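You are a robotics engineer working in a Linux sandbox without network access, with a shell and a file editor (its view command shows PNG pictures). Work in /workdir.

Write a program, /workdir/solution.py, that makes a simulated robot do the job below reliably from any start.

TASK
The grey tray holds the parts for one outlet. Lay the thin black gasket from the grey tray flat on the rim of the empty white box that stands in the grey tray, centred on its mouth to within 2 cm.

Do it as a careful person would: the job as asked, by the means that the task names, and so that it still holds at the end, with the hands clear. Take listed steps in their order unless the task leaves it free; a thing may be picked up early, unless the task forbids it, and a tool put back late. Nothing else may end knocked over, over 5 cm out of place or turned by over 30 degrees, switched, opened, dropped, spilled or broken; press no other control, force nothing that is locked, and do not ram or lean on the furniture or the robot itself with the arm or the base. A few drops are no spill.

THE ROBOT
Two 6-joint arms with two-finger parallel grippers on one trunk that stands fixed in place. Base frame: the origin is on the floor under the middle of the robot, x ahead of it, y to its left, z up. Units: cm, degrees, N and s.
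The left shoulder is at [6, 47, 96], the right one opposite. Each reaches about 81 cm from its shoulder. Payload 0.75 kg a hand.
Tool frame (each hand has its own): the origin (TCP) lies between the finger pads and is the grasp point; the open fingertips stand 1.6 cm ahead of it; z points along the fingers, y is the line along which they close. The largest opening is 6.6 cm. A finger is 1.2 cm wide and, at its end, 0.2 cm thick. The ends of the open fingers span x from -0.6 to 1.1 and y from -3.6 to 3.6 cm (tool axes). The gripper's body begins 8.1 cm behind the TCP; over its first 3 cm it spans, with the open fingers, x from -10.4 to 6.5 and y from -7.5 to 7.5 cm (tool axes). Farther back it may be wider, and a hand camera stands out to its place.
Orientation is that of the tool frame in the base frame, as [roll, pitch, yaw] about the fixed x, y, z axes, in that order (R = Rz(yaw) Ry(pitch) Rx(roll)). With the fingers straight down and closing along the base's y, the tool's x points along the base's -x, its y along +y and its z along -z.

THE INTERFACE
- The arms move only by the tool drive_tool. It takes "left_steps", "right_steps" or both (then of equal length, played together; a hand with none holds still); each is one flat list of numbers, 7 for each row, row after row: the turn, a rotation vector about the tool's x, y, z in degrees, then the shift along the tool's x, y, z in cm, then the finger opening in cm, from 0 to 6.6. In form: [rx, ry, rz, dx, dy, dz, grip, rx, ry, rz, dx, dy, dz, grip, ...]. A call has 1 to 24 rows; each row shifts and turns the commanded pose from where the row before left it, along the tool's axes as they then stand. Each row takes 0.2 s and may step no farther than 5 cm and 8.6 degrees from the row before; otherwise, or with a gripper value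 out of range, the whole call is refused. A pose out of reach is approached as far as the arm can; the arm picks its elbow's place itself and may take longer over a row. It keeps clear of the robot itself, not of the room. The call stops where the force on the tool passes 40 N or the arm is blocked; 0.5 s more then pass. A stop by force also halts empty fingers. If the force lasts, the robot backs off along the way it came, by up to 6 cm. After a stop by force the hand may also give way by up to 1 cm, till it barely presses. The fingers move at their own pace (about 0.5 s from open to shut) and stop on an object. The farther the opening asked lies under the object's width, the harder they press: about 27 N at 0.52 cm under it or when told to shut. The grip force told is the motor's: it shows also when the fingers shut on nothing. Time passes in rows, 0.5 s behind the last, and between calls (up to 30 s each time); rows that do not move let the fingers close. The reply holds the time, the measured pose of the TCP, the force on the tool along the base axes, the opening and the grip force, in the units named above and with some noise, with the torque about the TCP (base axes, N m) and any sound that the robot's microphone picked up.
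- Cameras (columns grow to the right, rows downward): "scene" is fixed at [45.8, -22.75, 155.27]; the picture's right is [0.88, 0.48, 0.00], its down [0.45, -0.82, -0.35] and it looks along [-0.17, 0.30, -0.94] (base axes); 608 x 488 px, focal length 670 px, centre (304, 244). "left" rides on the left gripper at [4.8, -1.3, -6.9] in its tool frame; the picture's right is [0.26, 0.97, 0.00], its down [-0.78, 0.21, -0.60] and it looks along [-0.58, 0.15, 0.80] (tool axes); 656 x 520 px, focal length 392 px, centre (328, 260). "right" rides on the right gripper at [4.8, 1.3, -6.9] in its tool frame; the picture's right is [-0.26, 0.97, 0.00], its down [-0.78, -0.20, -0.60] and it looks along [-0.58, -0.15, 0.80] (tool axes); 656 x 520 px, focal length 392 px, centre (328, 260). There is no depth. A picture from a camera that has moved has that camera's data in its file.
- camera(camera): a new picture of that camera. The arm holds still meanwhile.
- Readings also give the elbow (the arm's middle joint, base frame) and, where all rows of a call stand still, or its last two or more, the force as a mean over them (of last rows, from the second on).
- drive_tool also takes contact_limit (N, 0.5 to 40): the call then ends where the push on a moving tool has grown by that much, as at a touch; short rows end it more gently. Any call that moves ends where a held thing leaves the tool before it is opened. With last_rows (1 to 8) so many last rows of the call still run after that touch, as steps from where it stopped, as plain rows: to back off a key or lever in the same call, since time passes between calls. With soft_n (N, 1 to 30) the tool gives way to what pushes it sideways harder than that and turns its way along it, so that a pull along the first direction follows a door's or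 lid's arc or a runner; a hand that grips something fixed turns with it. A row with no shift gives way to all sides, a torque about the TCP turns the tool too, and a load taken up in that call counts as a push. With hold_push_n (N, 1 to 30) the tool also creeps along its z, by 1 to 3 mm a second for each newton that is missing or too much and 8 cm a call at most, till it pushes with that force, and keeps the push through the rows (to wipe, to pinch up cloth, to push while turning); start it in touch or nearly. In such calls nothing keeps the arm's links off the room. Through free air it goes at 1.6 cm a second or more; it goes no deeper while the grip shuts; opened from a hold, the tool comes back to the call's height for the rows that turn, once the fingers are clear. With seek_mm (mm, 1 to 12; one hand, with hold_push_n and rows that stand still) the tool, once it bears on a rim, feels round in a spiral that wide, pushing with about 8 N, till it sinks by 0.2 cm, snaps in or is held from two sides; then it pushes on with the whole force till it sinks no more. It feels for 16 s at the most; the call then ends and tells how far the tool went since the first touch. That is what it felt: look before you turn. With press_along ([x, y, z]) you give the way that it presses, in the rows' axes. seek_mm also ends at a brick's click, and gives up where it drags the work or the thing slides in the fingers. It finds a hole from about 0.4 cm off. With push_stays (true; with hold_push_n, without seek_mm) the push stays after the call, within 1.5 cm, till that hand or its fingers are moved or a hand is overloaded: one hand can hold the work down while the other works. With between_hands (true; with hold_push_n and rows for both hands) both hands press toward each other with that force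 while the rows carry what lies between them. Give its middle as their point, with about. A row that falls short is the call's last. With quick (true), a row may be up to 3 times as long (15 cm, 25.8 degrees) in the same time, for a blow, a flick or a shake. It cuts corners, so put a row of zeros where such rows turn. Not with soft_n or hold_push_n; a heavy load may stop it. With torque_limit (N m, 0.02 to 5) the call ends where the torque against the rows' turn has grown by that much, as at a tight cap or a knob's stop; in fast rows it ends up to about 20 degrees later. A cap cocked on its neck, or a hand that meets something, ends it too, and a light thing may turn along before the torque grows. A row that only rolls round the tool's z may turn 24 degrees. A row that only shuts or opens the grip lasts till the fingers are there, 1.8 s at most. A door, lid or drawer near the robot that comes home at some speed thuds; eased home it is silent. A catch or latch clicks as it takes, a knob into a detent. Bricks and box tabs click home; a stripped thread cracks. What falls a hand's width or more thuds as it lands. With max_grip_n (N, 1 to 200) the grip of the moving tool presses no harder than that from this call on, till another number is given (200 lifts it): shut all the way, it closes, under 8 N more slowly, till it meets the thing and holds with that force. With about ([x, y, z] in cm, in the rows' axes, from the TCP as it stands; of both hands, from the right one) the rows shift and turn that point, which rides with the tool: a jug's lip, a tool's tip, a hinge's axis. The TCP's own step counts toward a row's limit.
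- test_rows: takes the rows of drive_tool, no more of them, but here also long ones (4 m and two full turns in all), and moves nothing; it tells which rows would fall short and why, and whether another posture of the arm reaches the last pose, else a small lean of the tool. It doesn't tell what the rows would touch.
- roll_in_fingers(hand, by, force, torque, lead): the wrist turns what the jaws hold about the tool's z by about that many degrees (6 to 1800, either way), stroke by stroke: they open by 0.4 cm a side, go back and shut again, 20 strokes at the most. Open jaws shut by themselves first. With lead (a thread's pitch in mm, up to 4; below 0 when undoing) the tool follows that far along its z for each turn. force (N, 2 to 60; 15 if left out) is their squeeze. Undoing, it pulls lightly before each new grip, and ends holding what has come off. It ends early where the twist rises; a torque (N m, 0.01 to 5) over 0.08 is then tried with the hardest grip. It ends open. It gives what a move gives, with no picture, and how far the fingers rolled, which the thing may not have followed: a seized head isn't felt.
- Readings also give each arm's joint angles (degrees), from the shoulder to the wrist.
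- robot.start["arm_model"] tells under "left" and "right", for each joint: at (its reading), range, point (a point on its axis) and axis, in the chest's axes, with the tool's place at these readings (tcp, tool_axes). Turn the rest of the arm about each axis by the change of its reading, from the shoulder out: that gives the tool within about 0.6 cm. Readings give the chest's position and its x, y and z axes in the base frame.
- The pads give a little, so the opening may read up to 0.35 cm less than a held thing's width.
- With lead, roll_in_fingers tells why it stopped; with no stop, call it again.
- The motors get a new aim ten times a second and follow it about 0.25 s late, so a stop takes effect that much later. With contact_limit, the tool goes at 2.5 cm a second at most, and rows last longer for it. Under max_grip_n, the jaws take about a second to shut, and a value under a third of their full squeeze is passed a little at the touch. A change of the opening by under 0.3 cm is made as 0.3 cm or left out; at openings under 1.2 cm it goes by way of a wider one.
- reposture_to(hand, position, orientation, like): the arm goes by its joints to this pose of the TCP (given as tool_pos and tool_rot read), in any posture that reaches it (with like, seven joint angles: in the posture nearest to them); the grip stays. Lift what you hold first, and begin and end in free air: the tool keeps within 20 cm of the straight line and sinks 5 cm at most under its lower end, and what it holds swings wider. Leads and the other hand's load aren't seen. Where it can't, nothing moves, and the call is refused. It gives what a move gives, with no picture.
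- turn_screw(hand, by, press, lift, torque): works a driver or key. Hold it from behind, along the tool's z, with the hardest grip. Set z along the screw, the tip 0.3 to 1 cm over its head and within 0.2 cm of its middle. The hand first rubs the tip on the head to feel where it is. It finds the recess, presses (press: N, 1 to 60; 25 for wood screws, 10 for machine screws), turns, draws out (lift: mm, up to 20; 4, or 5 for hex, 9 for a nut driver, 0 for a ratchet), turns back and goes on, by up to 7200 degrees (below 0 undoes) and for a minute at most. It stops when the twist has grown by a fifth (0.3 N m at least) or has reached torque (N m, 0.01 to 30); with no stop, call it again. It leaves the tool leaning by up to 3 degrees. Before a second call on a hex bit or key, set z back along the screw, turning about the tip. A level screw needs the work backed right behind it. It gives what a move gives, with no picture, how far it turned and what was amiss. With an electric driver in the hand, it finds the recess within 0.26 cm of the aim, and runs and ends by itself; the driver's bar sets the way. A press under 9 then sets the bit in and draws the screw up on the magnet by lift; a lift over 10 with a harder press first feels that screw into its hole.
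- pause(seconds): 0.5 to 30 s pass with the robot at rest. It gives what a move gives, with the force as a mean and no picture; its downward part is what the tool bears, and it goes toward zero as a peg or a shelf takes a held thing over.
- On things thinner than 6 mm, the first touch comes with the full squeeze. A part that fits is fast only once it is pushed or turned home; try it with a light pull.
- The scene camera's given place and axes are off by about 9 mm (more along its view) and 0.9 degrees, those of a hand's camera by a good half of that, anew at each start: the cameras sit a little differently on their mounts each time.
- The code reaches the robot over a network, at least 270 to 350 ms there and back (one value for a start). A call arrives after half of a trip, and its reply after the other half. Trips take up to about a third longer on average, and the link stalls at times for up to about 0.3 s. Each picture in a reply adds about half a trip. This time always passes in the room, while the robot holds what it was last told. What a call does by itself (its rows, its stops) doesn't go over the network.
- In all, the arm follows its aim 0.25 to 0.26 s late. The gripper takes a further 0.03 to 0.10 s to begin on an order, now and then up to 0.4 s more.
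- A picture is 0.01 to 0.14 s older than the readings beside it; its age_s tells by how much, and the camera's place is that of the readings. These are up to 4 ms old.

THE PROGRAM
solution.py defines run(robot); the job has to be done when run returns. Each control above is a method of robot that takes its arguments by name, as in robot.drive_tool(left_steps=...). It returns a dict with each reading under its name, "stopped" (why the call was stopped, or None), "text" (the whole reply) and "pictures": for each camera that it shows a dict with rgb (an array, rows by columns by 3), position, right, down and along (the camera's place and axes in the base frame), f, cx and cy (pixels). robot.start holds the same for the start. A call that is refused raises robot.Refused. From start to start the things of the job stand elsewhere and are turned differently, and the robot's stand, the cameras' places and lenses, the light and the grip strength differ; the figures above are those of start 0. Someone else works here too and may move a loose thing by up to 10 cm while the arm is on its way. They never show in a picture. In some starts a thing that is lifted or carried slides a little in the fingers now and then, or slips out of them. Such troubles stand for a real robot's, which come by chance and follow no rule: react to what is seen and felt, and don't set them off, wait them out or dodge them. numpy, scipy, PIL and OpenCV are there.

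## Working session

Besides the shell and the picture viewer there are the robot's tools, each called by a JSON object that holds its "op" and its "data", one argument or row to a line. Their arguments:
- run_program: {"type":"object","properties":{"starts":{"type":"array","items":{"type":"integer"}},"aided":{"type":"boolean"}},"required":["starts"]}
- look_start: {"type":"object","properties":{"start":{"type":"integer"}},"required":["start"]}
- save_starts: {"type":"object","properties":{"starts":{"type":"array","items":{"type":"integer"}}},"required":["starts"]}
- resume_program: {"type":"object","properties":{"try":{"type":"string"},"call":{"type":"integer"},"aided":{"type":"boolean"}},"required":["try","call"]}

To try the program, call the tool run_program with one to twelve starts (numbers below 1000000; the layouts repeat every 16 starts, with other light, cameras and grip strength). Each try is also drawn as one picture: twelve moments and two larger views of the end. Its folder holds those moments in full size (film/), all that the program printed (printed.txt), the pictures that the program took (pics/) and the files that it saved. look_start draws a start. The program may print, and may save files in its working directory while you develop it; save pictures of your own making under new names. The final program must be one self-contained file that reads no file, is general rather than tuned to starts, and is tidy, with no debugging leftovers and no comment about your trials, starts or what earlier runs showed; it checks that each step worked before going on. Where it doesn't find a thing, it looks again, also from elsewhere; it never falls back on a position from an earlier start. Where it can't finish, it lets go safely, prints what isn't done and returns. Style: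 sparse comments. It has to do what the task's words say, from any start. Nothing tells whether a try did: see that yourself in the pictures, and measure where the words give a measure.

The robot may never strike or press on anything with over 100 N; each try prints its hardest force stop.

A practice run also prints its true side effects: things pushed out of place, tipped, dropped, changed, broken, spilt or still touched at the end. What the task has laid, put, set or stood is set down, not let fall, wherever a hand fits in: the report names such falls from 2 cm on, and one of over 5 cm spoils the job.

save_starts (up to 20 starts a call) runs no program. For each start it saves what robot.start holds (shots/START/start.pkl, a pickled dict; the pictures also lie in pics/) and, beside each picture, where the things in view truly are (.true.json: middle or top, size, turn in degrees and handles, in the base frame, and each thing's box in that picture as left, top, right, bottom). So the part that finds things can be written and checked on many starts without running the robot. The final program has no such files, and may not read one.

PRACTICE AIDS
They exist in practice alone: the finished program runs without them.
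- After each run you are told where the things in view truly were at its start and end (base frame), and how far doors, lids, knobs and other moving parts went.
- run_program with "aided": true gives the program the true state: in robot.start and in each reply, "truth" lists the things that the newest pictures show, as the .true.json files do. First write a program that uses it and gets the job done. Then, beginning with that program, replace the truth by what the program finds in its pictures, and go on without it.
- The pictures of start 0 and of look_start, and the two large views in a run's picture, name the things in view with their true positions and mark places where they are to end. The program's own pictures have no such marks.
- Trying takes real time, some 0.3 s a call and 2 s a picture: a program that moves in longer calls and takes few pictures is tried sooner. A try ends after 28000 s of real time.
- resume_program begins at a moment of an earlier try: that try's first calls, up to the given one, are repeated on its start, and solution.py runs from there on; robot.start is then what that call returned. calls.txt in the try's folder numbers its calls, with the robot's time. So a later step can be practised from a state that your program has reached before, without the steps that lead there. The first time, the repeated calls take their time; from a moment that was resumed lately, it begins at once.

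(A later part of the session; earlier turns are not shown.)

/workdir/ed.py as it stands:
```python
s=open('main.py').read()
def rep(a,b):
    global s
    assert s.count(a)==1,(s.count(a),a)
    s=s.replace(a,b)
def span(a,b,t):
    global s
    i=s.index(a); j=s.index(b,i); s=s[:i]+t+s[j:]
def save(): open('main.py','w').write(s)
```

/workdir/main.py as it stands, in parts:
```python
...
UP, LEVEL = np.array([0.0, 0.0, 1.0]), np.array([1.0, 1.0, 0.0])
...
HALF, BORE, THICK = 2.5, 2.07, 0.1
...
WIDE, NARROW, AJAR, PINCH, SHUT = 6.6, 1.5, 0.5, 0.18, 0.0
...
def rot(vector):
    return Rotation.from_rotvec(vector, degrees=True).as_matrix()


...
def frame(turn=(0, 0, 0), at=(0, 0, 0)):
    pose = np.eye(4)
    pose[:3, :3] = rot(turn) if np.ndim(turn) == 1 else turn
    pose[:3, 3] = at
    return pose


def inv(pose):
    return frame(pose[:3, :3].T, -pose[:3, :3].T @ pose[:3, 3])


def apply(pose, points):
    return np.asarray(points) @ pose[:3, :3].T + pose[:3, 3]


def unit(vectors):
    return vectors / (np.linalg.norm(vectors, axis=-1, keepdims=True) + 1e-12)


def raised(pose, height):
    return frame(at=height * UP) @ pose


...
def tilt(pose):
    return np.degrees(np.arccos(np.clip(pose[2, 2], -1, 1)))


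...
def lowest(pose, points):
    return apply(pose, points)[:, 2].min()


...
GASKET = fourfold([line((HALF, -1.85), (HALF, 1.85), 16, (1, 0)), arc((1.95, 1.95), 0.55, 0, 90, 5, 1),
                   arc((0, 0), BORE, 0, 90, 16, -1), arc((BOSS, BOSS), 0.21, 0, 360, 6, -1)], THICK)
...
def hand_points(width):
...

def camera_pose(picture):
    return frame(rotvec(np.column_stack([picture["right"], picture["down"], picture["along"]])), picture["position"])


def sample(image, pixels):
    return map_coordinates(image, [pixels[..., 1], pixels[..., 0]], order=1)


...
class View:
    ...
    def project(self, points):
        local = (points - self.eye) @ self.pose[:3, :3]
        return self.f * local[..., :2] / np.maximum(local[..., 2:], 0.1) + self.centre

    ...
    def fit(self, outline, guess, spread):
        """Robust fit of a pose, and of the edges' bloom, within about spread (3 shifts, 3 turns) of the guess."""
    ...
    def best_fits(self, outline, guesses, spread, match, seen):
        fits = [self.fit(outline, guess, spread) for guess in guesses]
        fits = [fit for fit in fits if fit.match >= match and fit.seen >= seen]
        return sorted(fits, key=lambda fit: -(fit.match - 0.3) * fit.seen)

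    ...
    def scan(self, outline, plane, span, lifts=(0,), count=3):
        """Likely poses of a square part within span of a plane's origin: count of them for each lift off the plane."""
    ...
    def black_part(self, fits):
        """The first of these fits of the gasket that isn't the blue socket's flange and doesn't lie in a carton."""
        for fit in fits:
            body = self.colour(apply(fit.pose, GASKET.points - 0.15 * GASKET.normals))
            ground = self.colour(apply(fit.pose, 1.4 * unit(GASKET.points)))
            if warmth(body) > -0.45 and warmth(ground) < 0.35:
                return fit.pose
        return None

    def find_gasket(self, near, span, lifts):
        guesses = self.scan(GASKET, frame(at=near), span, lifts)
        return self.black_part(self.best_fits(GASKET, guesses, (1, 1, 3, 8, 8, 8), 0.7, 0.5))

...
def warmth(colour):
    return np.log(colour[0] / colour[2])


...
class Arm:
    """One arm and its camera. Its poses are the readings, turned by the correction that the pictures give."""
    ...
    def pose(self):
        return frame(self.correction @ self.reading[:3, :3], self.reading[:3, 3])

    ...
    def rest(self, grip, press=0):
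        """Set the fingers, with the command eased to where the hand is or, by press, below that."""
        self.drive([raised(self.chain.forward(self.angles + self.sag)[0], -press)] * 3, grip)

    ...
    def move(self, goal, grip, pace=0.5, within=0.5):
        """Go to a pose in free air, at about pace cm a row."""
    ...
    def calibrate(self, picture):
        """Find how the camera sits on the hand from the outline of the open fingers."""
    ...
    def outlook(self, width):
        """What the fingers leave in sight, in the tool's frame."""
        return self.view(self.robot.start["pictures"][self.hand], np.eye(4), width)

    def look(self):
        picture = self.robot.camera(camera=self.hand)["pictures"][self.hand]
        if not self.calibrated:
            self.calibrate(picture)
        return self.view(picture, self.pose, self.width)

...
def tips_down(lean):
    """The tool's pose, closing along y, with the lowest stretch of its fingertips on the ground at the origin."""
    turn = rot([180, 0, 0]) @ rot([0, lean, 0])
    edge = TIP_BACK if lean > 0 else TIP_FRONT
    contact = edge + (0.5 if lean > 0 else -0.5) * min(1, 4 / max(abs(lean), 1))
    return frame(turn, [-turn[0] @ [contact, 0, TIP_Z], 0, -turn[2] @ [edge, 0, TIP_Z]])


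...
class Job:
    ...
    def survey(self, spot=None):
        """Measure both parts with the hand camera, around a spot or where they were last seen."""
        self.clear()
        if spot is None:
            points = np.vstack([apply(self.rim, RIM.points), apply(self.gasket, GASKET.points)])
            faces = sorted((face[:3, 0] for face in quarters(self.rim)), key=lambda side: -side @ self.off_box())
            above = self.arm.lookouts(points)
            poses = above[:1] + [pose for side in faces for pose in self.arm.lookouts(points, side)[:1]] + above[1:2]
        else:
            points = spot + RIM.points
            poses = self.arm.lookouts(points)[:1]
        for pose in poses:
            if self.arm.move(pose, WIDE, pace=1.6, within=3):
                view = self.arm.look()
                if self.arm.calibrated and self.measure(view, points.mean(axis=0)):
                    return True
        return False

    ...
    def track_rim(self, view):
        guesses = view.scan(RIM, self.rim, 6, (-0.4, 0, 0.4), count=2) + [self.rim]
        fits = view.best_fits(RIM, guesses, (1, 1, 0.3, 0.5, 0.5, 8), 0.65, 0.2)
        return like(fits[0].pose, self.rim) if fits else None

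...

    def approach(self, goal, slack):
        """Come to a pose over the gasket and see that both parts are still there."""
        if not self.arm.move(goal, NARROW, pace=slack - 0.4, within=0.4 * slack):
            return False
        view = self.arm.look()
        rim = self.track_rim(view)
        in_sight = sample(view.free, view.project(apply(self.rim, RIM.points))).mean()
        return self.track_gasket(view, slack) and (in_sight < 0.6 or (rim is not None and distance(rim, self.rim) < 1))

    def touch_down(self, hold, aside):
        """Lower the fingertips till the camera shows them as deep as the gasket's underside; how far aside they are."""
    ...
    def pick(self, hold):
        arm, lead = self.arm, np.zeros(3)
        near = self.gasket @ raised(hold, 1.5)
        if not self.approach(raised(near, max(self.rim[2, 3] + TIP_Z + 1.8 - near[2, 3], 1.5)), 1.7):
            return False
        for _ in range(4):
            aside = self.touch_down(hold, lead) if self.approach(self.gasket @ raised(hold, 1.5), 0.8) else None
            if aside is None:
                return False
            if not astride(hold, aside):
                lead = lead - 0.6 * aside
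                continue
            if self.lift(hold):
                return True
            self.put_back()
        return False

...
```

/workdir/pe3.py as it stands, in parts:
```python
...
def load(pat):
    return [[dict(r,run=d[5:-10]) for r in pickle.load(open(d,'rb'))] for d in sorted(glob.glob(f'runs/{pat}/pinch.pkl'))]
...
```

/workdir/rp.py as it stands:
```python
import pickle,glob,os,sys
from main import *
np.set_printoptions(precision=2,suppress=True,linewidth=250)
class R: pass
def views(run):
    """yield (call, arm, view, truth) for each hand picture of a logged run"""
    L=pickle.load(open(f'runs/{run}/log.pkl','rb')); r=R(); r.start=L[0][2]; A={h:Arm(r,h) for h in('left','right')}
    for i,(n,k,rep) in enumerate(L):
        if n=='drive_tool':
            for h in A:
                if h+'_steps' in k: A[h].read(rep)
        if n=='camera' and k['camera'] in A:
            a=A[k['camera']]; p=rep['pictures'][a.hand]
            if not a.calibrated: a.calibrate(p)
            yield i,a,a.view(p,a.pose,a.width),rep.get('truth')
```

View /workdir/pics/m.png

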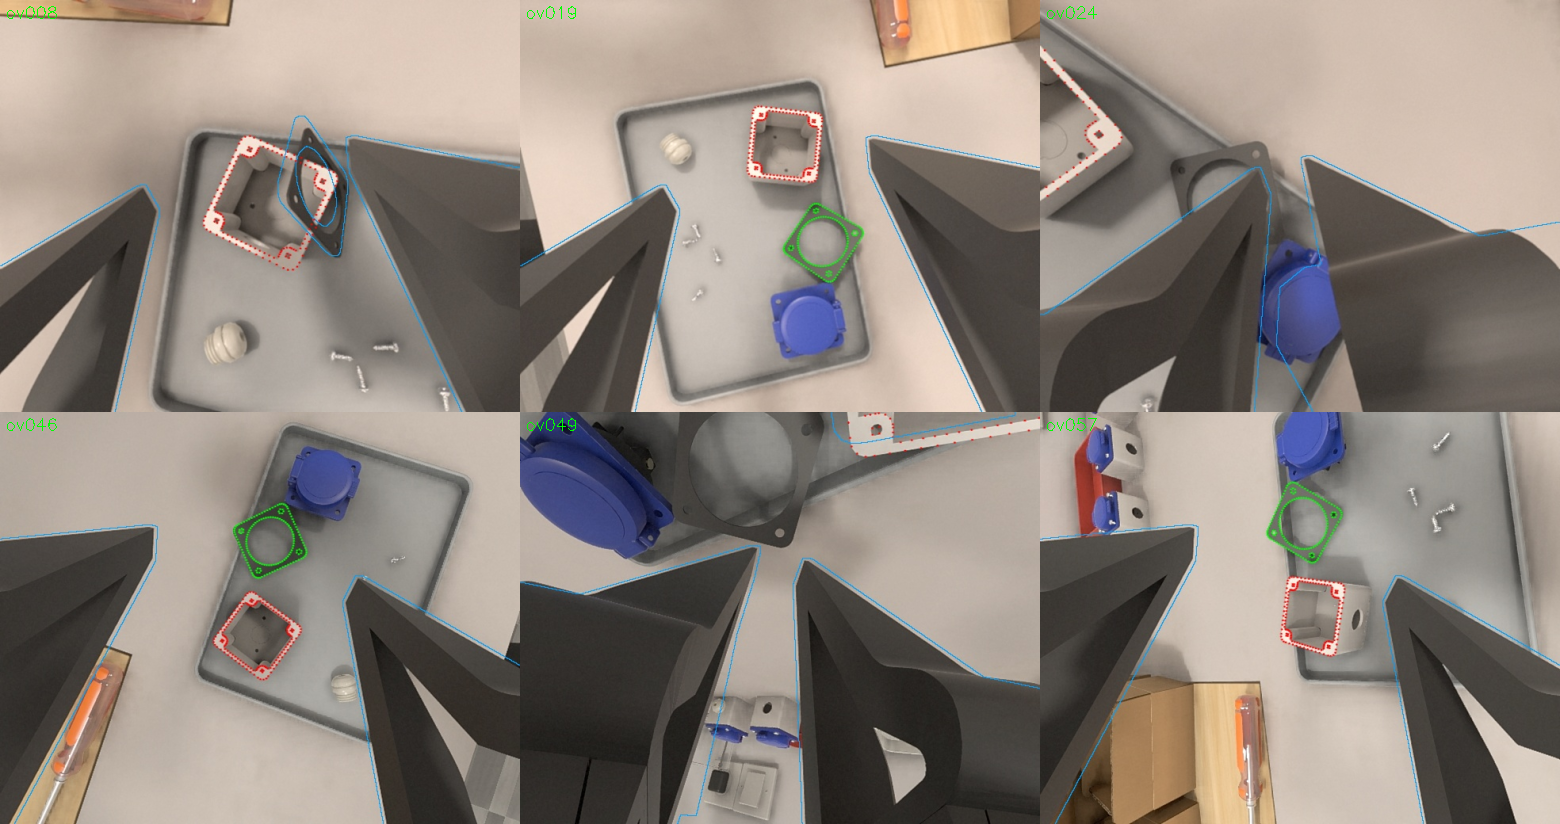

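```bash
cd /workdir && cat > t_mirror.py <<'EOF'
import re,sys
from rp import *
from multiprocessing import Pool
def one(run):
    out=[]; calls={}
    for l in open(f'runs/{run}/trace.txt'):
        m=re.match(r'#(\d+) measure',l)
        if m: calls[int(m.group(1))]=1
    for i,a,v,T in views(run):
        if i not in calls or not T: continue
        g=[x for x in T if x['name']=='gasket' and x['centre'][0]<59]
        if not g: continue
        g=g[0]; tt=g.get('tilt') or 0; tt=min(tt,180-tt)
        gs=v.scan(GASKET,frame(at=np.r_[g['centre'][:2],82.5]),17,np.arange(-5.3,1.3,1.08))
        F=v.best_fits(GASKET,gs,(1,1,3,8,8,8),0.7,0.5); F=[f for f in F if v.black_part([f]) is not None]
        if not F: continue
        f=F[0]; s=unit(v.eye-f.pose[:3,3]); m=v.fit(GASKET,frame(rot(180*s)@f.pose[:3,:3],f.pose[:3,3]),(1,1,3,8,8,8))
        out.append((run,i,g['centre'][2],tt,tilt(f.pose),f.match,tilt(m.pose),m.match))
    return out
runs=[os.path.basename(d) for p in sys.argv[1:] for d in sorted(glob.glob('runs/'+p))]
with Pool(4) as p: O=sum(p.map(one,runs),[])
print(len(O), 'match pct',np.percentile([o[5] for o in O if abs(o[3]-o[4])<8],[0,5,25,50]))
for o in O:
    if abs(o[3]-o[4])>8 or (o[7]>o[5]-0.03 and abs(o[6]-o[4])>4): print(o[:4],np.array(o[4:]))
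EOF
timeout 550 python t_mirror.py '01[5-9]_*' '02[0-3]_*'
```

```text
multiprocessing.pool.RemoteTraceback: 
"""
Traceback (most recent call last):
  File "/workdir/t_mirror.py", line 9, in one
    for i,a,v,T in views(run):
                   ~~~~~^^^^^
  File "/workdir/rp.py", line 13, in views
    a=A[k['camera']]; p=rep['pictures'][a.hand]
                        ~~~^^^^^^^^^^^^
KeyError: 'pictures'
"""

The above exception was the direct cause of the following exception:

Traceback (most recent call last):
  File "/workdir/t_mirror.py", line 21, in <module>
    with Pool(4) as p: O=sum(p.map(one,runs),[])
                             ~~~~~^^^^^^^^^^
KeyError: 'pictures'
```

```bash
cd /workdir && python - <<'EOF'
import pickle,glob
for d in sorted(glob.glob('runs/01[5-9]_*')+glob.glob('runs/02*')):
    L=pickle.load(open(d+'/log.pkl','rb'))
    for i,(n,k,r) in enumerate(L):
        if n=='camera' and 'pictures' not in r: print(d,i,k,list(r.keys()),r.get('stopped'),r['text'][:300])
EOF
```

```text
runs/017_start13 4 {'camera': 'left'} ['stopped', 'text', 'taken', 'truth'] None taken
runs/017_start13 8 {'camera': 'left'} ['stopped', 'text', 'taken', 'truth'] None taken
runs/017_start13 10 {'camera': 'left'} ['stopped', 'text', 'taken', 'truth'] None taken
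runs/017_start13 12 {'camera': 'left'} ['stopped', 'text', 'taken', 'truth'] None taken
runs/017_start13 16 {'camera': 'left'} ['stopped', 'text', 'taken', 'truth'] None taken
runs/017_start13 20 {'camera': 'left'} ['stopped', 'text', 'taken', 'truth'] None taken
runs/017_start13 22 {'camera': 'left'} ['stopped', 'text', 'taken', 'truth'] None taken
runs/017_start13 26 {'camera': 'left'} ['stopped', 'text', 'taken', 'truth'] None taken
runs/017_start13 30 {'camera': 'left'} ['stopped', 'text', 'taken', 'truth'] None taken
runs/017_start13 32 {'camera': 'left'} ['stopped', 'text', 'taken', 'truth'] None taken
runs/017_start13 34 {'camera': 'left'} ['stopped', 'text', 'taken', 'truth'] None taken
runs/017_start13 38 {'camera': 'left'} ['stopped', 'text', 'taken', 'truth'] None taken
runs/017_start13 42 {'camera': 'left'} ['stopped', 'text', 'taken', 'truth'] None taken
runs/017_start13 44 {'camera': 'left'} ['stopped', 'text', 'taken', 'truth'] None taken
runs/017_start13 46 {'camera': 'left'} ['stopped', 'text', 'taken', 'truth'] None taken
runs/017_start13 48 {'camera': 'left'} ['stopped', 'text', 'taken', 'truth'] None taken
runs/017_start13 50 {'camera': 'left'} ['stopped', 'text', 'taken', 'truth'] None taken
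runs/017_start13 54 {'camera': 'left'} ['stopped', 'text', 'taken', 'truth'] None taken
runs/017_start13 64 {'camera': 'left'} ['stopped', 'text', 'taken', 'truth'] None taken
runs/017_start13 66 {'camera': 'left'} ['stopped', 'text', 'taken', 'truth'] None taken
runs/017_start13 70 {'camera': 'left'} ['stopped', 'text', 'taken', 'truth'] None taken
runs/017_start13 74 {'camera': 'left'} ['stopped', 'text', 'taken', 'truth'] None taken
runs/017_start13 76 {'camera': 'left'} ['stopped', 'text', 'taken', 'truth'] None taken
runs/017_start13 80 {'camera': 'left'} ['stopped', 'text', 'taken', 'truth'] None taken
runs/017_start13 84 {'camera': 'left'} ['stopped', 'text', 'taken', 'truth'] None taken
runs/017_start13 86 {'camera': 'left'} ['stopped', 'text', 'taken', 'truth'] None taken
runs/017_start13 90 {'camera': 'left'} ['stopped', 'text', 'taken', 'truth'] None taken
runs/017_start13 94 {'camera': 'left'} ['stopped', 'text', 'taken', 'truth'] None taken
runs/017_start13 96 {'camera': 'left'} ['stopped', 'text', 'taken', 'truth'] None taken
runs/017_start13 100 {'camera': 'left'} ['stopped', 'text', 'taken', 'truth'] None taken
runs/017_start13 104 {'camera': 'left'} ['stopped', 'text', 'taken', 'truth'] None taken
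runs/017_start13 106 {'camera': 'left'} ['stopped', 'text', 'taken', 'truth'] None taken
runs/017_start13 108 {'camera': 'left'} ['stopped', 'text', 'taken', 'truth'] None taken
runs/017_start13 112 {'camera': 'left'} ['stopped', 'text', 'taken', 'truth'] None taken
runs/017_start13 121 {'camera': 'left'} ['stopped', 'text', 'taken', 'truth'] None taken
runs/017_start13 123 {'camera': 'left'} ['stopped', 'text', 'taken', 'truth'] None taken
runs/017_start13 127 {'camera': 'left'} ['stopped', 'text', 'taken', 'truth'] None taken
runs/017_start13 131 {'camera': 'left'} ['stopped', 'text', 'taken', 'truth'] None taken
runs/017_start13 133 {'camera': 'left'} ['stopped', 'text', 'taken', 'truth'] None taken
runs/017_start13 137 {'camera': 'left'} ['stopped', 'text', 'taken', 'truth'] None taken
runs/017_start13 141 {'camera': 'left'} ['stopped', 'text', 'taken', 'truth'] None taken
runs/017_start13 143 {'camera': 'left'} ['stopped', 'text', 'taken', 'truth'] None taken
runs/017_start13 147 {'camera': 'left'} ['stopped', 'text', 'taken', 'truth'] None taken
runs/017_start13 151 {'camera': 'left'} ['stopped', 'text', 'taken', 'truth'] None taken
runs/017_start13 153 {'camera': 'left'} ['stopped', 'text', 'taken', 'truth'] None taken
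runs/017_start13 157 {'camera': 'left'} ['stopped', 'text', 'taken', 'truth'] None taken
runs/017_start13 166 {'camera': 'left'} ['stopped', 'text', 'taken', 'truth'] None taken
runs/017_start13 168 {'camera': 'left'} ['stopped', 'text', 'taken', 'truth'] None taken
runs/017_start13 172 {'camera': 'left'} ['stopped', 'text', 'taken', 'truth'] None taken
runs/017_start13 176 {'camera': 'left'} ['stopped', 'text', 'taken', 'truth'] None taken
runs/017_start13 178 {'camera': 'left'} ['stopped', 'text', 'taken', 'truth'] None taken
runs/017_start13 182 {'camera': 'left'} ['stopped', 'text', 'taken', 'truth'] None taken
runs/017_start13 186 {'camera': 'left'} ['stopped', 'text', 'taken', 'truth'] None taken
runs/017_start13 188 {'camera': 'left'} ['stopped', 'text', 'taken', 'truth'] None taken
runs/017_start13 190 {'camera': 'left'} ['stopped', 'text', 'taken', 'truth'] None taken
runs/017_start13 194 {'camera': 'left'} ['stopped', 'text', 'taken', 'truth'] None taken
runs/017_start13 198 {'camera': 'left'} ['stopped', 'text', 'taken', 'truth'] None taken
runs/017_start13 200 {'camera': 'left'} ['stopped', 'text', 'taken', 'truth'] None taken
runs/017_start13 204 {'camera': 'left'} ['stopped', 'text', 'taken', 'truth'] None taken
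runs/017_start13 213 {'camera': 'left'} ['stopped', 'text', 'taken', 'truth'] None taken
runs/017_start13 215 {'camera': 'left'} ['stopped', 'text', 'taken', 'truth'] None taken
runs/017_start13 218 {'camera': 'left'} ['stopped', 'text', 'taken', 'truth'] None taken
runs/017_start13 220 {'camera': 'left'} ['stopped', 'text', 'taken', 'truth'] None taken
runs/017_start13 224 {'camera': 'left'} ['stopped', 'text', 'taken', 'truth'] None taken
runs/017_start13 228 {'camera': 'left'} ['stopped', 'text', 'taken', 'truth'] None taken
runs/017_start13 230 {'camera': 'left'} ['stopped', 'text', 'taken', 'truth'] None taken
runs/017_start13 232 {'camera': 'left'} ['stopped', 'text', 'taken', 'truth'] None taken
runs/017_start13 234 {'camera': 'left'} ['stopped', 'text', 'taken', 'truth'] None taken
runs/017_start13 236 {'camera': 'left'} ['stopped', 'text', 'taken', 'truth'] None taken
runs/017_start13 238 {'camera': 'left'} ['stopped', 'text', 'taken', 'truth'] None taken
runs/017_start13 242 {'camera': 'left'} ['stopped', 'text', 'taken', 'truth'] None taken
runs/017_start13 246 {'camera': 'left'} ['stopped', 'text', 'taken', 'truth'] None taken
runs/017_start13 248 {'camera': 'left'} ['stopped', 'text', 'taken', 'truth'] None taken
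runs/017_start13 250 {'camera': 'left'} ['stopped', 'text', 'taken', 'truth'] None taken
runs/017_start13 254 {'camera': 'left'} ['stopped', 'text', 'taken', 'truth'] None taken
runs/017_start13 263 {'camera': 'left'} ['stopped', 'text', 'taken', 'truth'] None taken
runs/017_start13 265 {'camera': 'left'} ['stopped', 'text', 'taken', 'truth'] None taken
runs/017_start13 269 {'camera': 'left'} ['stopped', 'text', 'taken', 'truth'] None taken
runs/017_start13 278 {'camera': 'left'} ['stopped', 'text', 'taken', 'truth'] None taken
runs/017_start13 280 {'camera': 'left'} ['stopped', 'text', 'taken', 'truth'] None taken
runs/017_start13 284 {'camera': 'left'} ['stopped', 'text', 'taken', 'truth'] None taken
runs/017_start13 288 {'camera': 'left'} ['stopped', 'text', 'taken', 'truth'] None taken
runs/017_start13 290 {'camera': 'left'} ['stopped', 'text', 'taken', 'truth'] None taken
runs/017_start13 294 {'camera': 'left'} ['stopped', 'text', 'taken', 'truth'] None taken
runs/017_start13 297 {'camera': 'left'} ['stopped', 'text', 'taken', 'truth'] None taken
runs/017_start13 299 {'camera': 'left'} ['stopped', 'text', 'taken', 'truth'] None taken
runs/017_start13 303 {'camera': 'left'} ['stopped', 'text', 'taken', 'truth'] None taken
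runs/017_start13 307 {'camera': 'left'} ['stopped', 'text', 'taken', 'truth'] None taken
runs/017_start13 309 {'camera': 'left'} ['stopped', 'text', 'taken', 'truth'] None taken
runs/017_start13 311 {'camera': 'left'} ['stopped', 'text', 'taken', 'truth'] None taken
runs/017_start13 315 {'camera': 'left'} ['stopped', 'text', 'taken', 'truth'] None taken
runs/017_start13 319 {'camera': 'left'} ['stopped', 'text', 'taken', 'truth'] None taken
runs/017_start13 321 {'camera': 'left'} ['stopped', 'text', 'taken', 'truth'] None taken
runs/017_start13 323 {'camera': 'left'} ['stopped', 'text', 'taken', 'truth'] None taken
runs/017_start13 327 {'camera': 'left'} ['stopped', 'text', 'taken', 'truth'] None taken
runs/017_start13 336 {'camera': 'left'} ['stopped', 'text', 'taken', 'truth'] None taken
runs/017_start13 338 {'camera': 'left'} ['stopped', 'text', 'taken', 'truth'] None taken
runs/017_start13 340 {'camera': 'left'} ['stopped', 'text', 'taken', 'truth'] None taken
runs/017_start13 344 {'camera': 'left'} ['stopped', 'text', 'taken', 'truth'] None taken
runs/017_start13 353 {'camera': 'left'} ['stopped', 'text', 'taken', 'truth'] None taken
runs/017_start13 355 {'camera': 'left'} ['stopped', 'text', 'taken', 'truth'] None taken
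runs/017_start13 357 {'camera': 'left'} ['stopped', 'text', 'taken', 'truth'] None taken
runs/017_start13 361 {'camera': 'left'} ['stopped', 'text', 'taken', 'truth'] None taken
runs/017_start13 365 {'camera': 'left'} ['stopped', 'text', 'taken', 'truth'] None taken
runs/017_start13 367 {'camera': 'left'} ['stopped', 'text', 'taken', 'truth'] None taken
runs/017_start13 371 {'camera': 'left'} ['stopped', 'text', 'taken', 'truth'] None taken
runs/017_start13 375 {'camera': 'left'} ['stopped', 'text', 'taken', 'truth'] None taken
runs/017_start13 377 {'camera': 'left'} ['stopped', 'text', 'taken', 'truth'] None taken
runs/017_start13 381 {'camera': 'left'} ['stopped', 'text', 'taken', 'truth'] None taken
runs/017_start13 385 {'camera': 'left'} ['stopped', 'text', 'taken', 'truth'] None taken
runs/017_start13 387 {'camera': 'left'} ['stopped', 'text', 'taken', 'truth'] None taken
runs/017_start13 391 {'camera': 'left'} ['stopped', 'text', 'taken', 'truth'] None taken
runs/017_start13 395 {'camera': 'left'} ['stopped', 'text', 'taken', 'truth'] None taken
runs/017_start13 397 {'camera': 'left'} ['stopped', 'text', 'taken', 'truth'] None taken
runs/017_start13 401 {'camera': 'left'} ['stopped', 'text', 'taken', 'truth'] None taken
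runs/017_start16 4 {'camera': 'right'} ['stopped', 'text', 'taken', 'truth'] None taken
runs/017_start16 8 {'camera': 'right'} ['stopped', 'text', 'taken', 'truth'] None taken
runs/017_start16 10 {'camera': 'right'} ['stopped', 'text', 'taken', 'truth'] None taken
runs/017_start16 12 {'camera': 'right'} ['stopped', 'text', 'taken', 'truth'] None taken
runs/017_start16 16 {'camera': 'right'} ['stopped', 'text', 'taken', 'truth'] None taken
runs/017_start16 20 {'camera': 'right'} ['stopped', 'text', 'taken', 'truth'] None taken
runs/017_start16 22 {'camera': 'right'} ['stopped', 'text', 'taken', 'truth'] None taken
runs/017_start16 26 {'camera': 'right'} ['stopped', 'text', 'taken', 'truth'] None taken
runs/017_start16 30 {'camera': 'right'} ['stopped', 'text', 'taken', 'truth'] None taken
runs/017_start16 32 {'camera': 'right'} ['stopped', 'text', 'taken', 'truth'] None taken
runs/017_start16 36 {'camera': 'right'} ['stopped', 'text', 'taken', 'truth'] None taken
runs/017_start16 40 {'camera': 'right'} ['stopped', 'text', 'taken', 'truth'] None taken
runs/017_start16 42 {'camera': 'right'} ['stopped', 'text', 'taken', 'truth'] None taken
runs/017_start16 46 {'camera': 'right'} ['stopped', 'text', 'taken', 'truth'] None taken
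runs/017_start16 51 {'camera': 'right'} ['stopped', 'text', 'taken', 'truth'] None taken
runs/017_start16 53 {'camera': 'right'} ['stopped', 'text', 'taken', 'truth'] None taken
runs/017_start16 57 {'camera': 'right'} ['stopped', 'text', 'taken', 'truth'] None taken
runs/017_start16 66 {'camera': 'right'} ['stopped', 'text', 'taken', 'truth'] None taken
runs/017_start16 68 {'camera': 'right'} ['stopped', 'text', 'taken', 'truth'] None taken
runs/017_start16 72 {'camera': 'right'} ['stopped', 'text', 'taken', 'truth'] None taken
runs/017_start2 4 {'camera': 'right'} ['stopped', 'text', 'taken', 'truth'] None taken
runs/017_start2 6 {'camera': 'right'} ['stopped', 'text', 'taken', 'truth'] None taken
runs/017_start2 8 {'camera': 'right'} ['stopped', 'text', 'taken', 'truth'] None taken
runs/017_start2 10 {'camera': 'right'} ['stopped', 'text', 'taken', 'truth'] None taken
runs/017_start2 14 {'camera': 'right'} ['stopped', 'text', 'taken', 'truth'] None taken
runs/017_start2 18 {'camera': 'right'} ['stopped', 'text', 'taken', 'truth'] None taken
runs/017_start2 20 {'camera': 'right'} ['stopped', 'text', 'taken', 'truth'] None taken
runs/017_start2 24 {'camera': 'right'} ['stopped', 'text', 'taken', 'truth'] None taken
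runs/017_start2 28 {'camera': 'right'} ['stopped', 'text', 'taken', 'truth'] None taken
runs/017_start2 30 {'camera': 'right'} ['stopped', 'text', 'taken', 'truth'] None taken
runs/017_start2 34 {'camera': 'right'} ['stopped', 'text', 'taken', 'truth'] None taken
runs/017_start2 38 {'camera': 'right'} ['stopped', 'text', 'taken', 'truth'] None taken
runs/017_start2 40 {'camera': 'right'} ['stopped', 'text', 'taken', 'truth'] None taken
runs/017_start2 44 {'camera': 'right'} ['stopped', 'text', 'taken', 'truth'] None taken
runs/017_start2 48 {'camera': 'right'} ['stopped', 'text', 'taken', 'truth'] None taken
runs/017_start2 50 {'camera': 'right'} ['stopped', 'text', 'taken', 'truth'] None taken
runs/017_start2 54 {'camera': 'right'} ['stopped', 'text', 'taken', 'truth'] None taken
runs/017_start2 63 {'camera': 'right'} ['stopped', 'text', 'taken', 'truth'] None taken
runs/017_start2 65 {'camera': 'right'} ['stopped', 'text', 'taken', 'truth'] None taken
runs/017_start2 69 {'camera': 'right'} ['stopped', 'text', 'taken', 'truth'] None taken
runs/017_start2 73 {'camera': 'right'} ['stopped', 'text', 'taken', 'truth'] None taken
runs/017_start2 75 {'camera': 'right'} ['stopped', 'text', 'taken', 'truth'] None taken
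runs/017_start2 79 {'camera': 'right'} ['stopped', 'text', 'taken', 'truth'] None taken
runs/017_start2 88 {'camera': 'right'} ['stopped', 'text', 'taken', 'truth'] None taken
runs/017_start2 90 {'camera': 'right'} ['stopped', 'text', 'taken', 'truth'] None taken
runs/017_start2 94 {'camera': 'right'} ['stopped', 'text', 'taken', 'truth'] None taken
runs/017_start2 103 {'camera': 'right'} ['stopped', 'text', 'taken', 'truth'] None taken
runs/017_start2 105 {'camera': 'right'} ['stopped', 'text', 'taken', 'truth'] None taken
runs/017_start2 107 {'camera': 'right'} ['stopped', 'text', 'taken', 'truth'] None taken
runs/017_start2 111 {'camera': 'right'} ['stopped', 'text', 'taken', 'truth'] None taken
runs/017_start2 120 {'camera': 'right'} ['stopped', 'text', 'taken', 'truth'] None taken
runs/017_start2 122 {'camera': 'right'} ['stopped', 'text', 'taken', 'truth'] None taken
runs/017_start2 126 {'camera': 'right'} ['stopped', 'text', 'taken', 'truth'] None taken
runs/017_start2 135 {'camera': 'right'} ['stopped', 'text', 'taken', 'truth'] None taken
runs/017_start2 137 {'camera': 'right'} ['stopped', 'text', 'taken', 'truth'] None taken
< truncated lines 171-285 >
...'taken', 'truth'] None taken
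runs/017_start4 150 {'camera': 'right'} ['stopped', 'text', 'taken', 'truth'] None taken
runs/017_start4 154 {'camera': 'right'} ['stopped', 'text', 'taken', 'truth'] None taken
runs/017_start4 156 {'camera': 'right'} ['stopped', 'text', 'taken', 'truth'] None taken
runs/017_start4 160 {'camera': 'right'} ['stopped', 'text', 'taken', 'truth'] None taken
runs/017_start4 164 {'camera': 'right'} ['stopped', 'text', 'taken', 'truth'] None taken
runs/017_start4 166 {'camera': 'right'} ['stopped', 'text', 'taken', 'truth'] None taken
runs/017_start4 170 {'camera': 'right'} ['stopped', 'text', 'taken', 'truth'] None taken
runs/017_start4 174 {'camera': 'right'} ['stopped', 'text', 'taken', 'truth'] None taken
runs/017_start4 176 {'camera': 'right'} ['stopped', 'text', 'taken', 'truth'] None taken
runs/017_start4 180 {'camera': 'right'} ['stopped', 'text', 'taken', 'truth'] None taken
runs/017_start4 184 {'camera': 'right'} ['stopped', 'text', 'taken', 'truth'] None taken
runs/017_start4 186 {'camera': 'right'} ['stopped', 'text', 'taken', 'truth'] None taken
runs/017_start4 190 {'camera': 'right'} ['stopped', 'text', 'taken', 'truth'] None taken
runs/017_start4 199 {'camera': 'right'} ['stopped', 'text', 'taken', 'truth'] None taken
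runs/017_start4 201 {'camera': 'right'} ['stopped', 'text', 'taken', 'truth'] None taken
runs/017_start4 205 {'camera': 'right'} ['stopped', 'text', 'taken', 'truth'] None taken
runs/017_start4 209 {'camera': 'right'} ['stopped', 'text', 'taken', 'truth'] None taken
runs/017_start4 211 {'camera': 'right'} ['stopped', 'text', 'taken', 'truth'] None taken
runs/017_start4 215 {'camera': 'right'} ['stopped', 'text', 'taken', 'truth'] None taken
runs/017_start4 219 {'camera': 'right'} ['stopped', 'text', 'taken', 'truth'] None taken
runs/017_start4 221 {'camera': 'right'} ['stopped', 'text', 'taken', 'truth'] None taken
runs/017_start4 225 {'camera': 'right'} ['stopped', 'text', 'taken', 'truth'] None taken
runs/017_start4 229 {'camera': 'right'} ['stopped', 'text', 'taken', 'truth'] None taken
runs/017_start4 231 {'camera': 'right'} ['stopped', 'text', 'taken', 'truth'] None taken
runs/017_start4 235 {'camera': 'right'} ['stopped', 'text', 'taken', 'truth'] None taken
runs/017_start4 244 {'camera': 'right'} ['stopped', 'text', 'taken', 'truth'] None taken
runs/017_start4 246 {'camera': 'right'} ['stopped', 'text', 'taken', 'truth'] None taken
runs/017_start4 250 {'camera': 'right'} ['stopped', 'text', 'taken', 'truth'] None taken
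runs/017_start4 254 {'camera': 'right'} ['stopped', 'text', 'taken', 'truth'] None taken
runs/017_start4 256 {'camera': 'right'} ['stopped', 'text', 'taken', 'truth'] None taken
runs/017_start4 260 {'camera': 'right'} ['stopped', 'text', 'taken', 'truth'] None taken
runs/017_start4 264 {'camera': 'right'} ['stopped', 'text', 'taken', 'truth'] None taken
runs/017_start4 266 {'camera': 'right'} ['stopped', 'text', 'taken', 'truth'] None taken
runs/017_start4 270 {'camera': 'right'} ['stopped', 'text', 'taken', 'truth'] None taken
runs/017_start4 273 {'camera': 'right'} ['stopped', 'text', 'taken', 'truth'] None taken
runs/017_start4 275 {'camera': 'right'} ['stopped', 'text', 'taken', 'truth'] None taken
runs/017_start4 279 {'camera': 'right'} ['stopped', 'text', 'taken', 'truth'] None taken
runs/017_start4 283 {'camera': 'right'} ['stopped', 'text', 'taken', 'truth'] None taken
runs/017_start4 285 {'camera': 'right'} ['stopped', 'text', 'taken', 'truth'] None taken
runs/017_start4 289 {'camera': 'right'} ['stopped', 'text', 'taken', 'truth'] None taken
runs/017_start4 298 {'camera': 'right'} ['stopped', 'text', 'taken', 'truth'] None taken
runs/017_start4 300 {'camera': 'right'} ['stopped', 'text', 'taken', 'truth'] None taken
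runs/017_start4 304 {'camera': 'right'} ['stopped', 'text', 'taken', 'truth'] None taken
runs/017_start4 308 {'camera': 'right'} ['stopped', 'text', 'taken', 'truth'] None taken
runs/017_start4 310 {'camera': 'right'} ['stopped', 'text', 'taken', 'truth'] None taken
runs/017_start4 314 {'camera': 'right'} ['stopped', 'text', 'taken', 'truth'] None taken
runs/017_start4 317 {'camera': 'right'} ['stopped', 'text', 'taken', 'truth'] None taken
runs/017_start4 319 {'camera': 'right'} ['stopped', 'text', 'taken', 'truth'] None taken
runs/017_start4 323 {'camera': 'right'} ['stopped', 'text', 'taken', 'truth'] None taken
runs/017_start4 327 {'camera': 'right'} ['stopped', 'text', 'taken', 'truth'] None taken
runs/017_start4 329 {'camera': 'right'} ['stopped', 'text', 'taken', 'truth'] None taken
runs/017_start4 333 {'camera': 'right'} ['stopped', 'text', 'taken', 'truth'] None taken
runs/017_start4 337 {'camera': 'right'} ['stopped', 'text', 'taken', 'truth'] None taken
runs/017_start4 339 {'camera': 'right'} ['stopped', 'text', 'taken', 'truth'] None taken
runs/017_start4 343 {'camera': 'right'} ['stopped', 'text', 'taken', 'truth'] None taken
runs/017_start4 346 {'camera': 'right'} ['stopped', 'text', 'taken', 'truth'] None taken
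runs/017_start4 348 {'camera': 'right'} ['stopped', 'text', 'taken', 'truth'] None taken
runs/017_start4 352 {'camera': 'right'} ['stopped', 'text', 'taken', 'truth'] None taken
runs/017_start4 361 {'camera': 'right'} ['stopped', 'text', 'taken', 'truth'] None taken
runs/017_start4 363 {'camera': 'right'} ['stopped', 'text', 'taken', 'truth'] None taken
runs/017_start4 367 {'camera': 'right'} ['stopped', 'text', 'taken', 'truth'] None taken
runs/017_start7 4 {'camera': 'left'} ['stopped', 'text', 'taken', 'truth'] None taken
runs/017_start7 6 {'camera': 'left'} ['stopped', 'text', 'taken', 'truth'] None taken
runs/017_start7 8 {'camera': 'left'} ['stopped', 'text', 'taken', 'truth'] None taken
runs/017_start7 10 {'camera': 'left'} ['stopped', 'text', 'taken', 'truth'] None taken
runs/017_start7 14 {'camera': 'left'} ['stopped', 'text', 'taken', 'truth'] None taken
runs/017_start7 18 {'camera': 'left'} ['stopped', 'text', 'taken', 'truth'] None taken
runs/017_start7 20 {'camera': 'left'} ['stopped', 'text', 'taken', 'truth'] None taken
runs/017_start7 24 {'camera': 'left'} ['stopped', 'text', 'taken', 'truth'] None taken
runs/017_start7 29 {'camera': 'left'} ['stopped', 'text', 'taken', 'truth'] None taken
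runs/017_start7 31 {'camera': 'left'} ['stopped', 'text', 'taken', 'truth'] None taken
runs/017_start7 35 {'camera': 'left'} ['stopped', 'text', 'taken', 'truth'] None taken
runs/017_start7 39 {'camera': 'left'} ['stopped', 'text', 'taken', 'truth'] None taken
runs/017_start7 41 {'camera': 'left'} ['stopped', 'text', 'taken', 'truth'] None taken
runs/017_start7 45 {'camera': 'left'} ['stopped', 'text', 'taken', 'truth'] None taken
runs/017_start7 49 {'camera': 'left'} ['stopped', 'text', 'taken', 'truth'] None taken
runs/017_start7 51 {'camera': 'left'} ['stopped', 'text', 'taken', 'truth'] None taken
runs/017_start7 55 {'camera': 'left'} ['stopped', 'text', 'taken', 'truth'] None taken
runs/017_start7 59 {'camera': 'left'} ['stopped', 'text', 'taken', 'truth'] None taken
runs/017_start7 61 {'camera': 'left'} ['stopped', 'text', 'taken', 'truth'] None taken
runs/017_start7 65 {'camera': 'left'} ['stopped', 'text', 'taken', 'truth'] None taken
runs/017_start7 74 {'camera': 'left'} ['stopped', 'text', 'taken', 'truth'] None taken
runs/017_start7 76 {'camera': 'left'} ['stopped', 'text', 'taken', 'truth'] None taken
runs/017_start7 80 {'camera': 'left'} ['stopped', 'text', 'taken', 'truth'] None taken
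runs/017_start7 84 {'camera': 'left'} ['stopped', 'text', 'taken', 'truth'] None taken
runs/017_start7 86 {'camera': 'left'} ['stopped', 'text', 'taken', 'truth'] None taken
runs/017_start7 90 {'camera': 'left'} ['stopped', 'text', 'taken', 'truth'] None taken
runs/017_start7 99 {'camera': 'left'} ['stopped', 'text', 'taken', 'truth'] None taken
runs/017_start7 101 {'camera': 'left'} ['stopped', 'text', 'taken', 'truth'] None taken
runs/017_start7 105 {'camera': 'left'} ['stopped', 'text', 'taken', 'truth'] None taken
runs/017_start7 109 {'camera': 'left'} ['stopped', 'text', 'taken', 'truth'] None taken
runs/017_start7 111 {'camera': 'left'} ['stopped', 'text', 'taken', 'truth'] None taken
runs/017_start7 115 {'camera': 'left'} ['stopped', 'text', 'taken', 'truth'] None taken
runs/017_start7 124 {'camera': 'left'} ['stopped', 'text', 'taken', 'truth'] None taken
runs/017_start7 126 {'camera': 'left'} ['stopped', 'text', 'taken', 'truth'] None taken
runs/017_start7 130 {'camera': 'left'} ['stopped', 'text', 'taken', 'truth'] None taken
runs/017_start7 134 {'camera': 'left'} ['stopped', 'text', 'taken', 'truth'] None taken
runs/017_start7 136 {'camera': 'left'} ['stopped', 'text', 'taken', 'truth'] None taken
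runs/017_start7 140 {'camera': 'left'} ['stopped', 'text', 'taken', 'truth'] None taken
runs/017_start7 144 {'camera': 'left'} ['stopped', 'text', 'taken', 'truth'] None taken
runs/017_start7 146 {'camera': 'left'} ['stopped', 'text', 'taken', 'truth'] None taken
runs/017_start7 150 {'camera': 'left'} ['stopped', 'text', 'taken', 'truth'] None taken
runs/017_start7 159 {'camera': 'left'} ['stopped', 'text', 'taken', 'truth'] None taken
runs/017_start7 161 {'camera': 'left'} ['stopped', 'text', 'taken', 'truth'] None taken
runs/017_start7 165 {'camera': 'left'} ['stopped', 'text', 'taken', 'truth'] None taken
runs/017_start7 170 {'camera': 'left'} ['stopped', 'text', 'taken', 'truth'] None taken
runs/017_start7 172 {'camera': 'left'} ['stopped', 'text', 'taken', 'truth'] None taken
runs/017_start7 176 {'camera': 'left'} ['stopped', 'text', 'taken', 'truth'] None taken
runs/017_start7 179 {'camera': 'left'} ['stopped', 'text', 'taken', 'truth'] None taken
runs/017_start7 181 {'camera': 'left'} ['stopped', 'text', 'taken', 'truth'] None taken
runs/017_start7 185 {'camera': 'left'} ['stopped', 'text', 'taken', 'truth'] None taken
runs/017_start7 194 {'camera': 'left'} ['stopped', 'text', 'taken', 'truth'] None taken
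runs/017_start7 196 {'camera': 'left'} ['stopped', 'text', 'taken', 'truth'] None taken
runs/017_start7 200 {'camera': 'left'} ['stopped', 'text', 'taken', 'truth'] None taken
runs/017_start7 204 {'camera': 'left'} ['stopped', 'text', 'taken', 'truth'] None taken
runs/017_start7 206 {'camera': 'left'} ['stopped', 'text', 'taken', 'truth'] None taken
runs/017_start7 210 {'camera': 'left'} ['stopped', 'text', 'taken', 'truth'] None taken
runs/017_start7 221 {'camera': 'left'} ['stopped', 'text', 'taken', 'truth'] None taken
runs/017_start7 223 {'camera': 'left'} ['stopped', 'text', 'taken', 'truth'] None taken
runs/017_start7 227 {'camera': 'left'} ['stopped', 'text', 'taken', 'truth'] None taken
runs/017_start7 231 {'camera': 'left'} ['stopped', 'text', 'taken', 'truth'] None taken
runs/017_start7 233 {'camera': 'left'} ['stopped', 'text', 'taken', 'truth'] None taken
runs/017_start7 237 {'camera': 'left'} ['stopped', 'text', 'taken', 'truth'] None taken
runs/017_start7 246 {'camera': 'left'} ['stopped', 'text', 'taken', 'truth'] None taken
runs/017_start7 248 {'camera': 'left'} ['stopped', 'text', 'taken', 'truth'] None taken
runs/017_start7 252 {'camera': 'left'} ['stopped', 'text', 'taken', 'truth'] None taken
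runs/017_start7 256 {'camera': 'left'} ['stopped', 'text', 'taken', 'truth'] None taken
runs/017_start7 258 {'camera': 'left'} ['stopped', 'text', 'taken', 'truth'] None taken
runs/017_start7 260 {'camera': 'left'} ['stopped', 'text', 'taken', 'truth'] None taken
runs/017_start7 264 {'camera': 'left'} ['stopped', 'text', 'taken', 'truth'] None taken
runs/017_start7 268 {'camera': 'left'} ['stopped', 'text', 'taken', 'truth'] None taken
runs/017_start7 270 {'camera': 'left'} ['stopped', 'text', 'taken', 'truth'] None taken
runs/017_start7 274 {'camera': 'left'} ['stopped', 'text', 'taken', 'truth'] None taken
runs/017_start7 283 {'camera': 'left'} ['stopped', 'text', 'taken', 'truth'] None taken
runs/017_start7 285 {'camera': 'left'} ['stopped', 'text', 'taken', 'truth'] None taken
runs/017_start7 287 {'camera': 'left'} ['stopped', 'text', 'taken', 'truth'] None taken
runs/017_start7 289 {'camera': 'left'} ['stopped', 'text', 'taken', 'truth'] None taken
runs/017_start7 293 {'camera': 'left'} ['stopped', 'text', 'taken', 'truth'] None taken
runs/017_start7 303 {'camera': 'left'} ['stopped', 'text', 'taken', 'truth'] None taken
runs/017_start7 305 {'camera': 'left'} ['stopped', 'text', 'taken', 'truth'] None taken
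runs/017_start7 309 {'camera': 'left'} ['stopped', 'text', 'taken', 'truth'] None taken
runs/017_start7 318 {'camera': 'left'} ['stopped', 'text', 'taken', 'truth'] None taken
runs/017_start7 320 {'camera': 'left'} ['stopped', 'text', 'taken', 'truth'] None taken
runs/017_start7 324 {'camera': 'left'} ['stopped', 'text', 'taken', 'truth'] None taken
runs/017_start7 328 {'camera': 'left'} ['stopped', 'text', 'taken', 'truth'] None taken
runs/017_start7 330 {'camera': 'left'} ['stopped', 'text', 'taken', 'truth'] None taken
runs/017_start7 332 {'camera': 'left'} ['stopped', 'text', 'taken', 'truth'] None taken
runs/017_start7 336 {'camera': 'left'} ['stopped', 'text', 'taken', 'truth'] None taken
runs/017_start7 345 {'camera': 'left'} ['stopped', 'text', 'taken', 'truth'] None taken
runs/017_start7 347 {'camera': 'left'} ['stopped', 'text', 'taken', 'truth'] None taken
runs/017_start7 351 {'camera': 'left'} ['stopped', 'text', 'taken', 'truth'] None taken
runs/017_start7 355 {'camera': 'left'} ['stopped', 'text', 'taken', 'truth'] None taken
runs/017_start7 357 {'camera': 'left'} ['stopped', 'text', 'taken', 'truth'] None taken
runs/017_start7 361 {'camera': 'left'} ['stopped', 'text', 'taken', 'truth'] None taken
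runs/017_start7 370 {'camera': 'left'} ['stopped', 'text', 'taken', 'truth'] None taken
runs/017_start7 372 {'camera': 'left'} ['stopped', 'text', 'taken', 'truth'] None taken
runs/017_start7 376 {'camera': 'left'} ['stopped', 'text', 'taken', 'truth'] None taken
runs/017_start7 380 {'camera': 'left'} ['stopped', 'text', 'taken', 'truth'] None taken
runs/017_start7 382 {'camera': 'left'} ['stopped', 'text', 'taken', 'truth'] None taken
runs/017_start7 386 {'camera': 'left'} ['stopped', 'text', 'taken', 'truth'] None taken
runs/017_start7 395 {'camera': 'left'} ['stopped', 'text', 'taken', 'truth'] None taken
runs/017_start7 397 {'camera': 'left'} ['stopped', 'text', 'taken', 'truth'] None taken
runs/017_start7 401 {'camera': 'left'} ['stopped', 'text', 'taken', 'truth'] None taken
runs/017_start7 409 {'camera': 'left'} ['stopped', 'text', 'taken', 'truth'] None taken
runs/017_start7 411 {'camera': 'left'} ['stopped', 'text', 'taken', 'truth'] None taken
runs/017_start7 413 {'camera': 'left'} ['stopped', 'text', 'taken', 'truth'] None taken
runs/017_start7 417 {'camera': 'left'} ['stopped', 'text', 'taken', 'truth'] None taken
runs/017_start7 427 {'camera': 'left'} ['stopped', 'text', 'taken', 'truth'] None taken
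runs/017_start7 429 {'camera': 'left'} ['stopped', 'text', 'taken', 'truth'] None taken
```

```bash
cd /workdir && timeout 550 python t_mirror.py '01[569]_*' '02[0-3]_*' 2>&1 | tail -32
```

```text
120 match pct [0.74 0.83 0.92 1.  ]
('015_start10', 19, 78.4, 0) [2.82 0.97 7.17 0.97]
('016_start8', 20, 78.4, 0) [ 5.88  0.93 15.66  0.92]
('019_start15', 39, 78.4, 0) [ 5.58  1.   16.72  0.99]
('020_start26', 47, 78.4, 0) [ 3.4   1.   11.42  0.97]
('023_start11', 46, 79.8, 31) [ 3.95  0.75 30.27  0.92]
('023_start11', 66, 79.8, 31) [ 3.95  0.71 29.59  0.89]
('023_start11', 73, 79.8, 31) [ 2.72  0.73 29.94  0.9 ]
('023_start11', 80, 79.8, 31) [ 2.68  0.73 30.15  0.89]
('023_start11', 108, 79.8, 31) [ 2.89  0.74 29.61  0.87]
('023_start11', 116, 79.8, 31) [ 3.79  0.75 29.84  0.89]
('023_start11', 133, 79.8, 31) [ 2.72  0.73 29.35  0.88]
```

```bash
cd /workdir && cat > t_vis.py <<'EOF'
from rp import *
L=pickle.load(open('runs/022_start11/log.pkl','rb')); r=R(); r.start=L[0][2]; a=Arm(r,'right'); a.calibrate(r.start['pictures']['right'])
V={w:a.outlook(w) for w in (NARROW,4,WIDE)}
for tl in ((0,0,0),(30,0,0),(-30,0,0),(0,30,0),(0,-30,0)):
  G=frame(tl); out=[]
  for yaw in(-90,90):
    for lean in(0,30):
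        hold=frame(yaw*UP,[(HALF+BORE)/2,0,-THICK/2])@tips_down(lean); near=G@raised(hold,1.5)
        if tilt(near)<140: continue
        o=[]
        for w,v in V.items():
            P=raised(near,max(4.2-1.3*any(tl)+1.8-lowest(near,hand_points(w)),1.5)); o.append(sample(v.free,v.project(apply(inv(P)@G,GASKET.points))).mean())
        out.append(f'{yaw},{lean}:{np.array(o)}')
  print(tl,*out)
EOF
python t_vis.py
```

```text
(0, 0, 0) -90,0:[0.98 0.98 0.99] -90,30:[0.59 0.74 0.86] 90,0:[0.97 0.99 1.  ] 90,30:[0.63 0.89 1.  ]
(30, 0, 0) -90,0:[0.86 0.86 0.86] -90,30:[0.8  0.82 0.88] 90,0:[0.71 0.86 1.  ]
(-30, 0, 0) -90,0:[0.75 0.8  0.86] 90,0:[1. 1. 1.] 90,30:[0.74 0.86 1.  ]
(0, 30, 0) -90,0:[0.96 1.   1.  ] 90,0:[0.98 1.   1.  ]
(0, -30, 0) -90,0:[0.96 0.93 0.94] 90,0:[0.84 0.89 0.95]
```

```bash
cd /workdir && cat > e3.py <<'EOF'
import sys; sys.path.insert(0,'/workdir')
from ed import *
rep('''            if warmth(body) > -0.45 and warmth(ground) < 0.35:
                return fit.pose
''','''            if warmth(body) > -0.45 and warmth(ground) < 0.35:
                at = fit.pose[:3, 3]  # the tilt that is mirrored in the line of sight looks much the same
                mirrored = self.fit(GASKET, frame(rot(180 * unit(self.eye - at)) @ fit.pose[:3, :3], at), LOOSE)
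                return mirrored.pose if mirrored.match > fit.match + 0.07 else fit.pose
''')
rep('''guesses, (1, 1, 3, 8, 8, 8), 0.7, 0.5))''','''guesses, LOOSE, 0.7, 0.5))''')
rep('''def camera_pose(picture):''','''LOOSE = (1, 1, 3, 8, 8, 8)


def camera_pose(picture):''')
span('''    def approach(self, goal, slack):''','''        view = self.arm.look()
        rim = self.track_rim(view)''','''    def approach(self, goal, grip, slack):
        """Come to a pose over the gasket and see that both parts are still there."""
        if not self.arm.move(goal, grip, pace=slack - 0.4, within=0.4 * slack):
            return False
''')
span('''        if not self.approach(raised(near, max(''','''            if aside is None:''','''        height = max(self.rim[2, 3] + 1.8 - lowest(near, hand_points(WIDE)), 1.5)
        if not self.approach(raised(near, height), WIDE, 1.7):
            return False
        arm.rest(NARROW)
        for _ in range(4):
            aside = self.touch_down(hold, lead) if self.approach(self.gasket @ raised(hold, 1.5), NARROW, 0.8) else None
''')
save()
EOF
python e3.py && (cat main.py devtail.py; echo "_HINT=True") > solution.py; python -c "import solution"; sed -n 52,62p runs/023_start11/calls.txt
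```

```text
52 140.2 s camera
53 142.9 s drive_tool
54 145.3 s drive_tool
55 147.7 s drive_tool
56 150.7 s drive_tool
57 153.3 s drive_tool
58 155.9 s drive_tool
59 161.6 s drive_tool
60 167.2 s drive_tool
61 172.8 s drive_tool
62 176.4 s drive_tool
```

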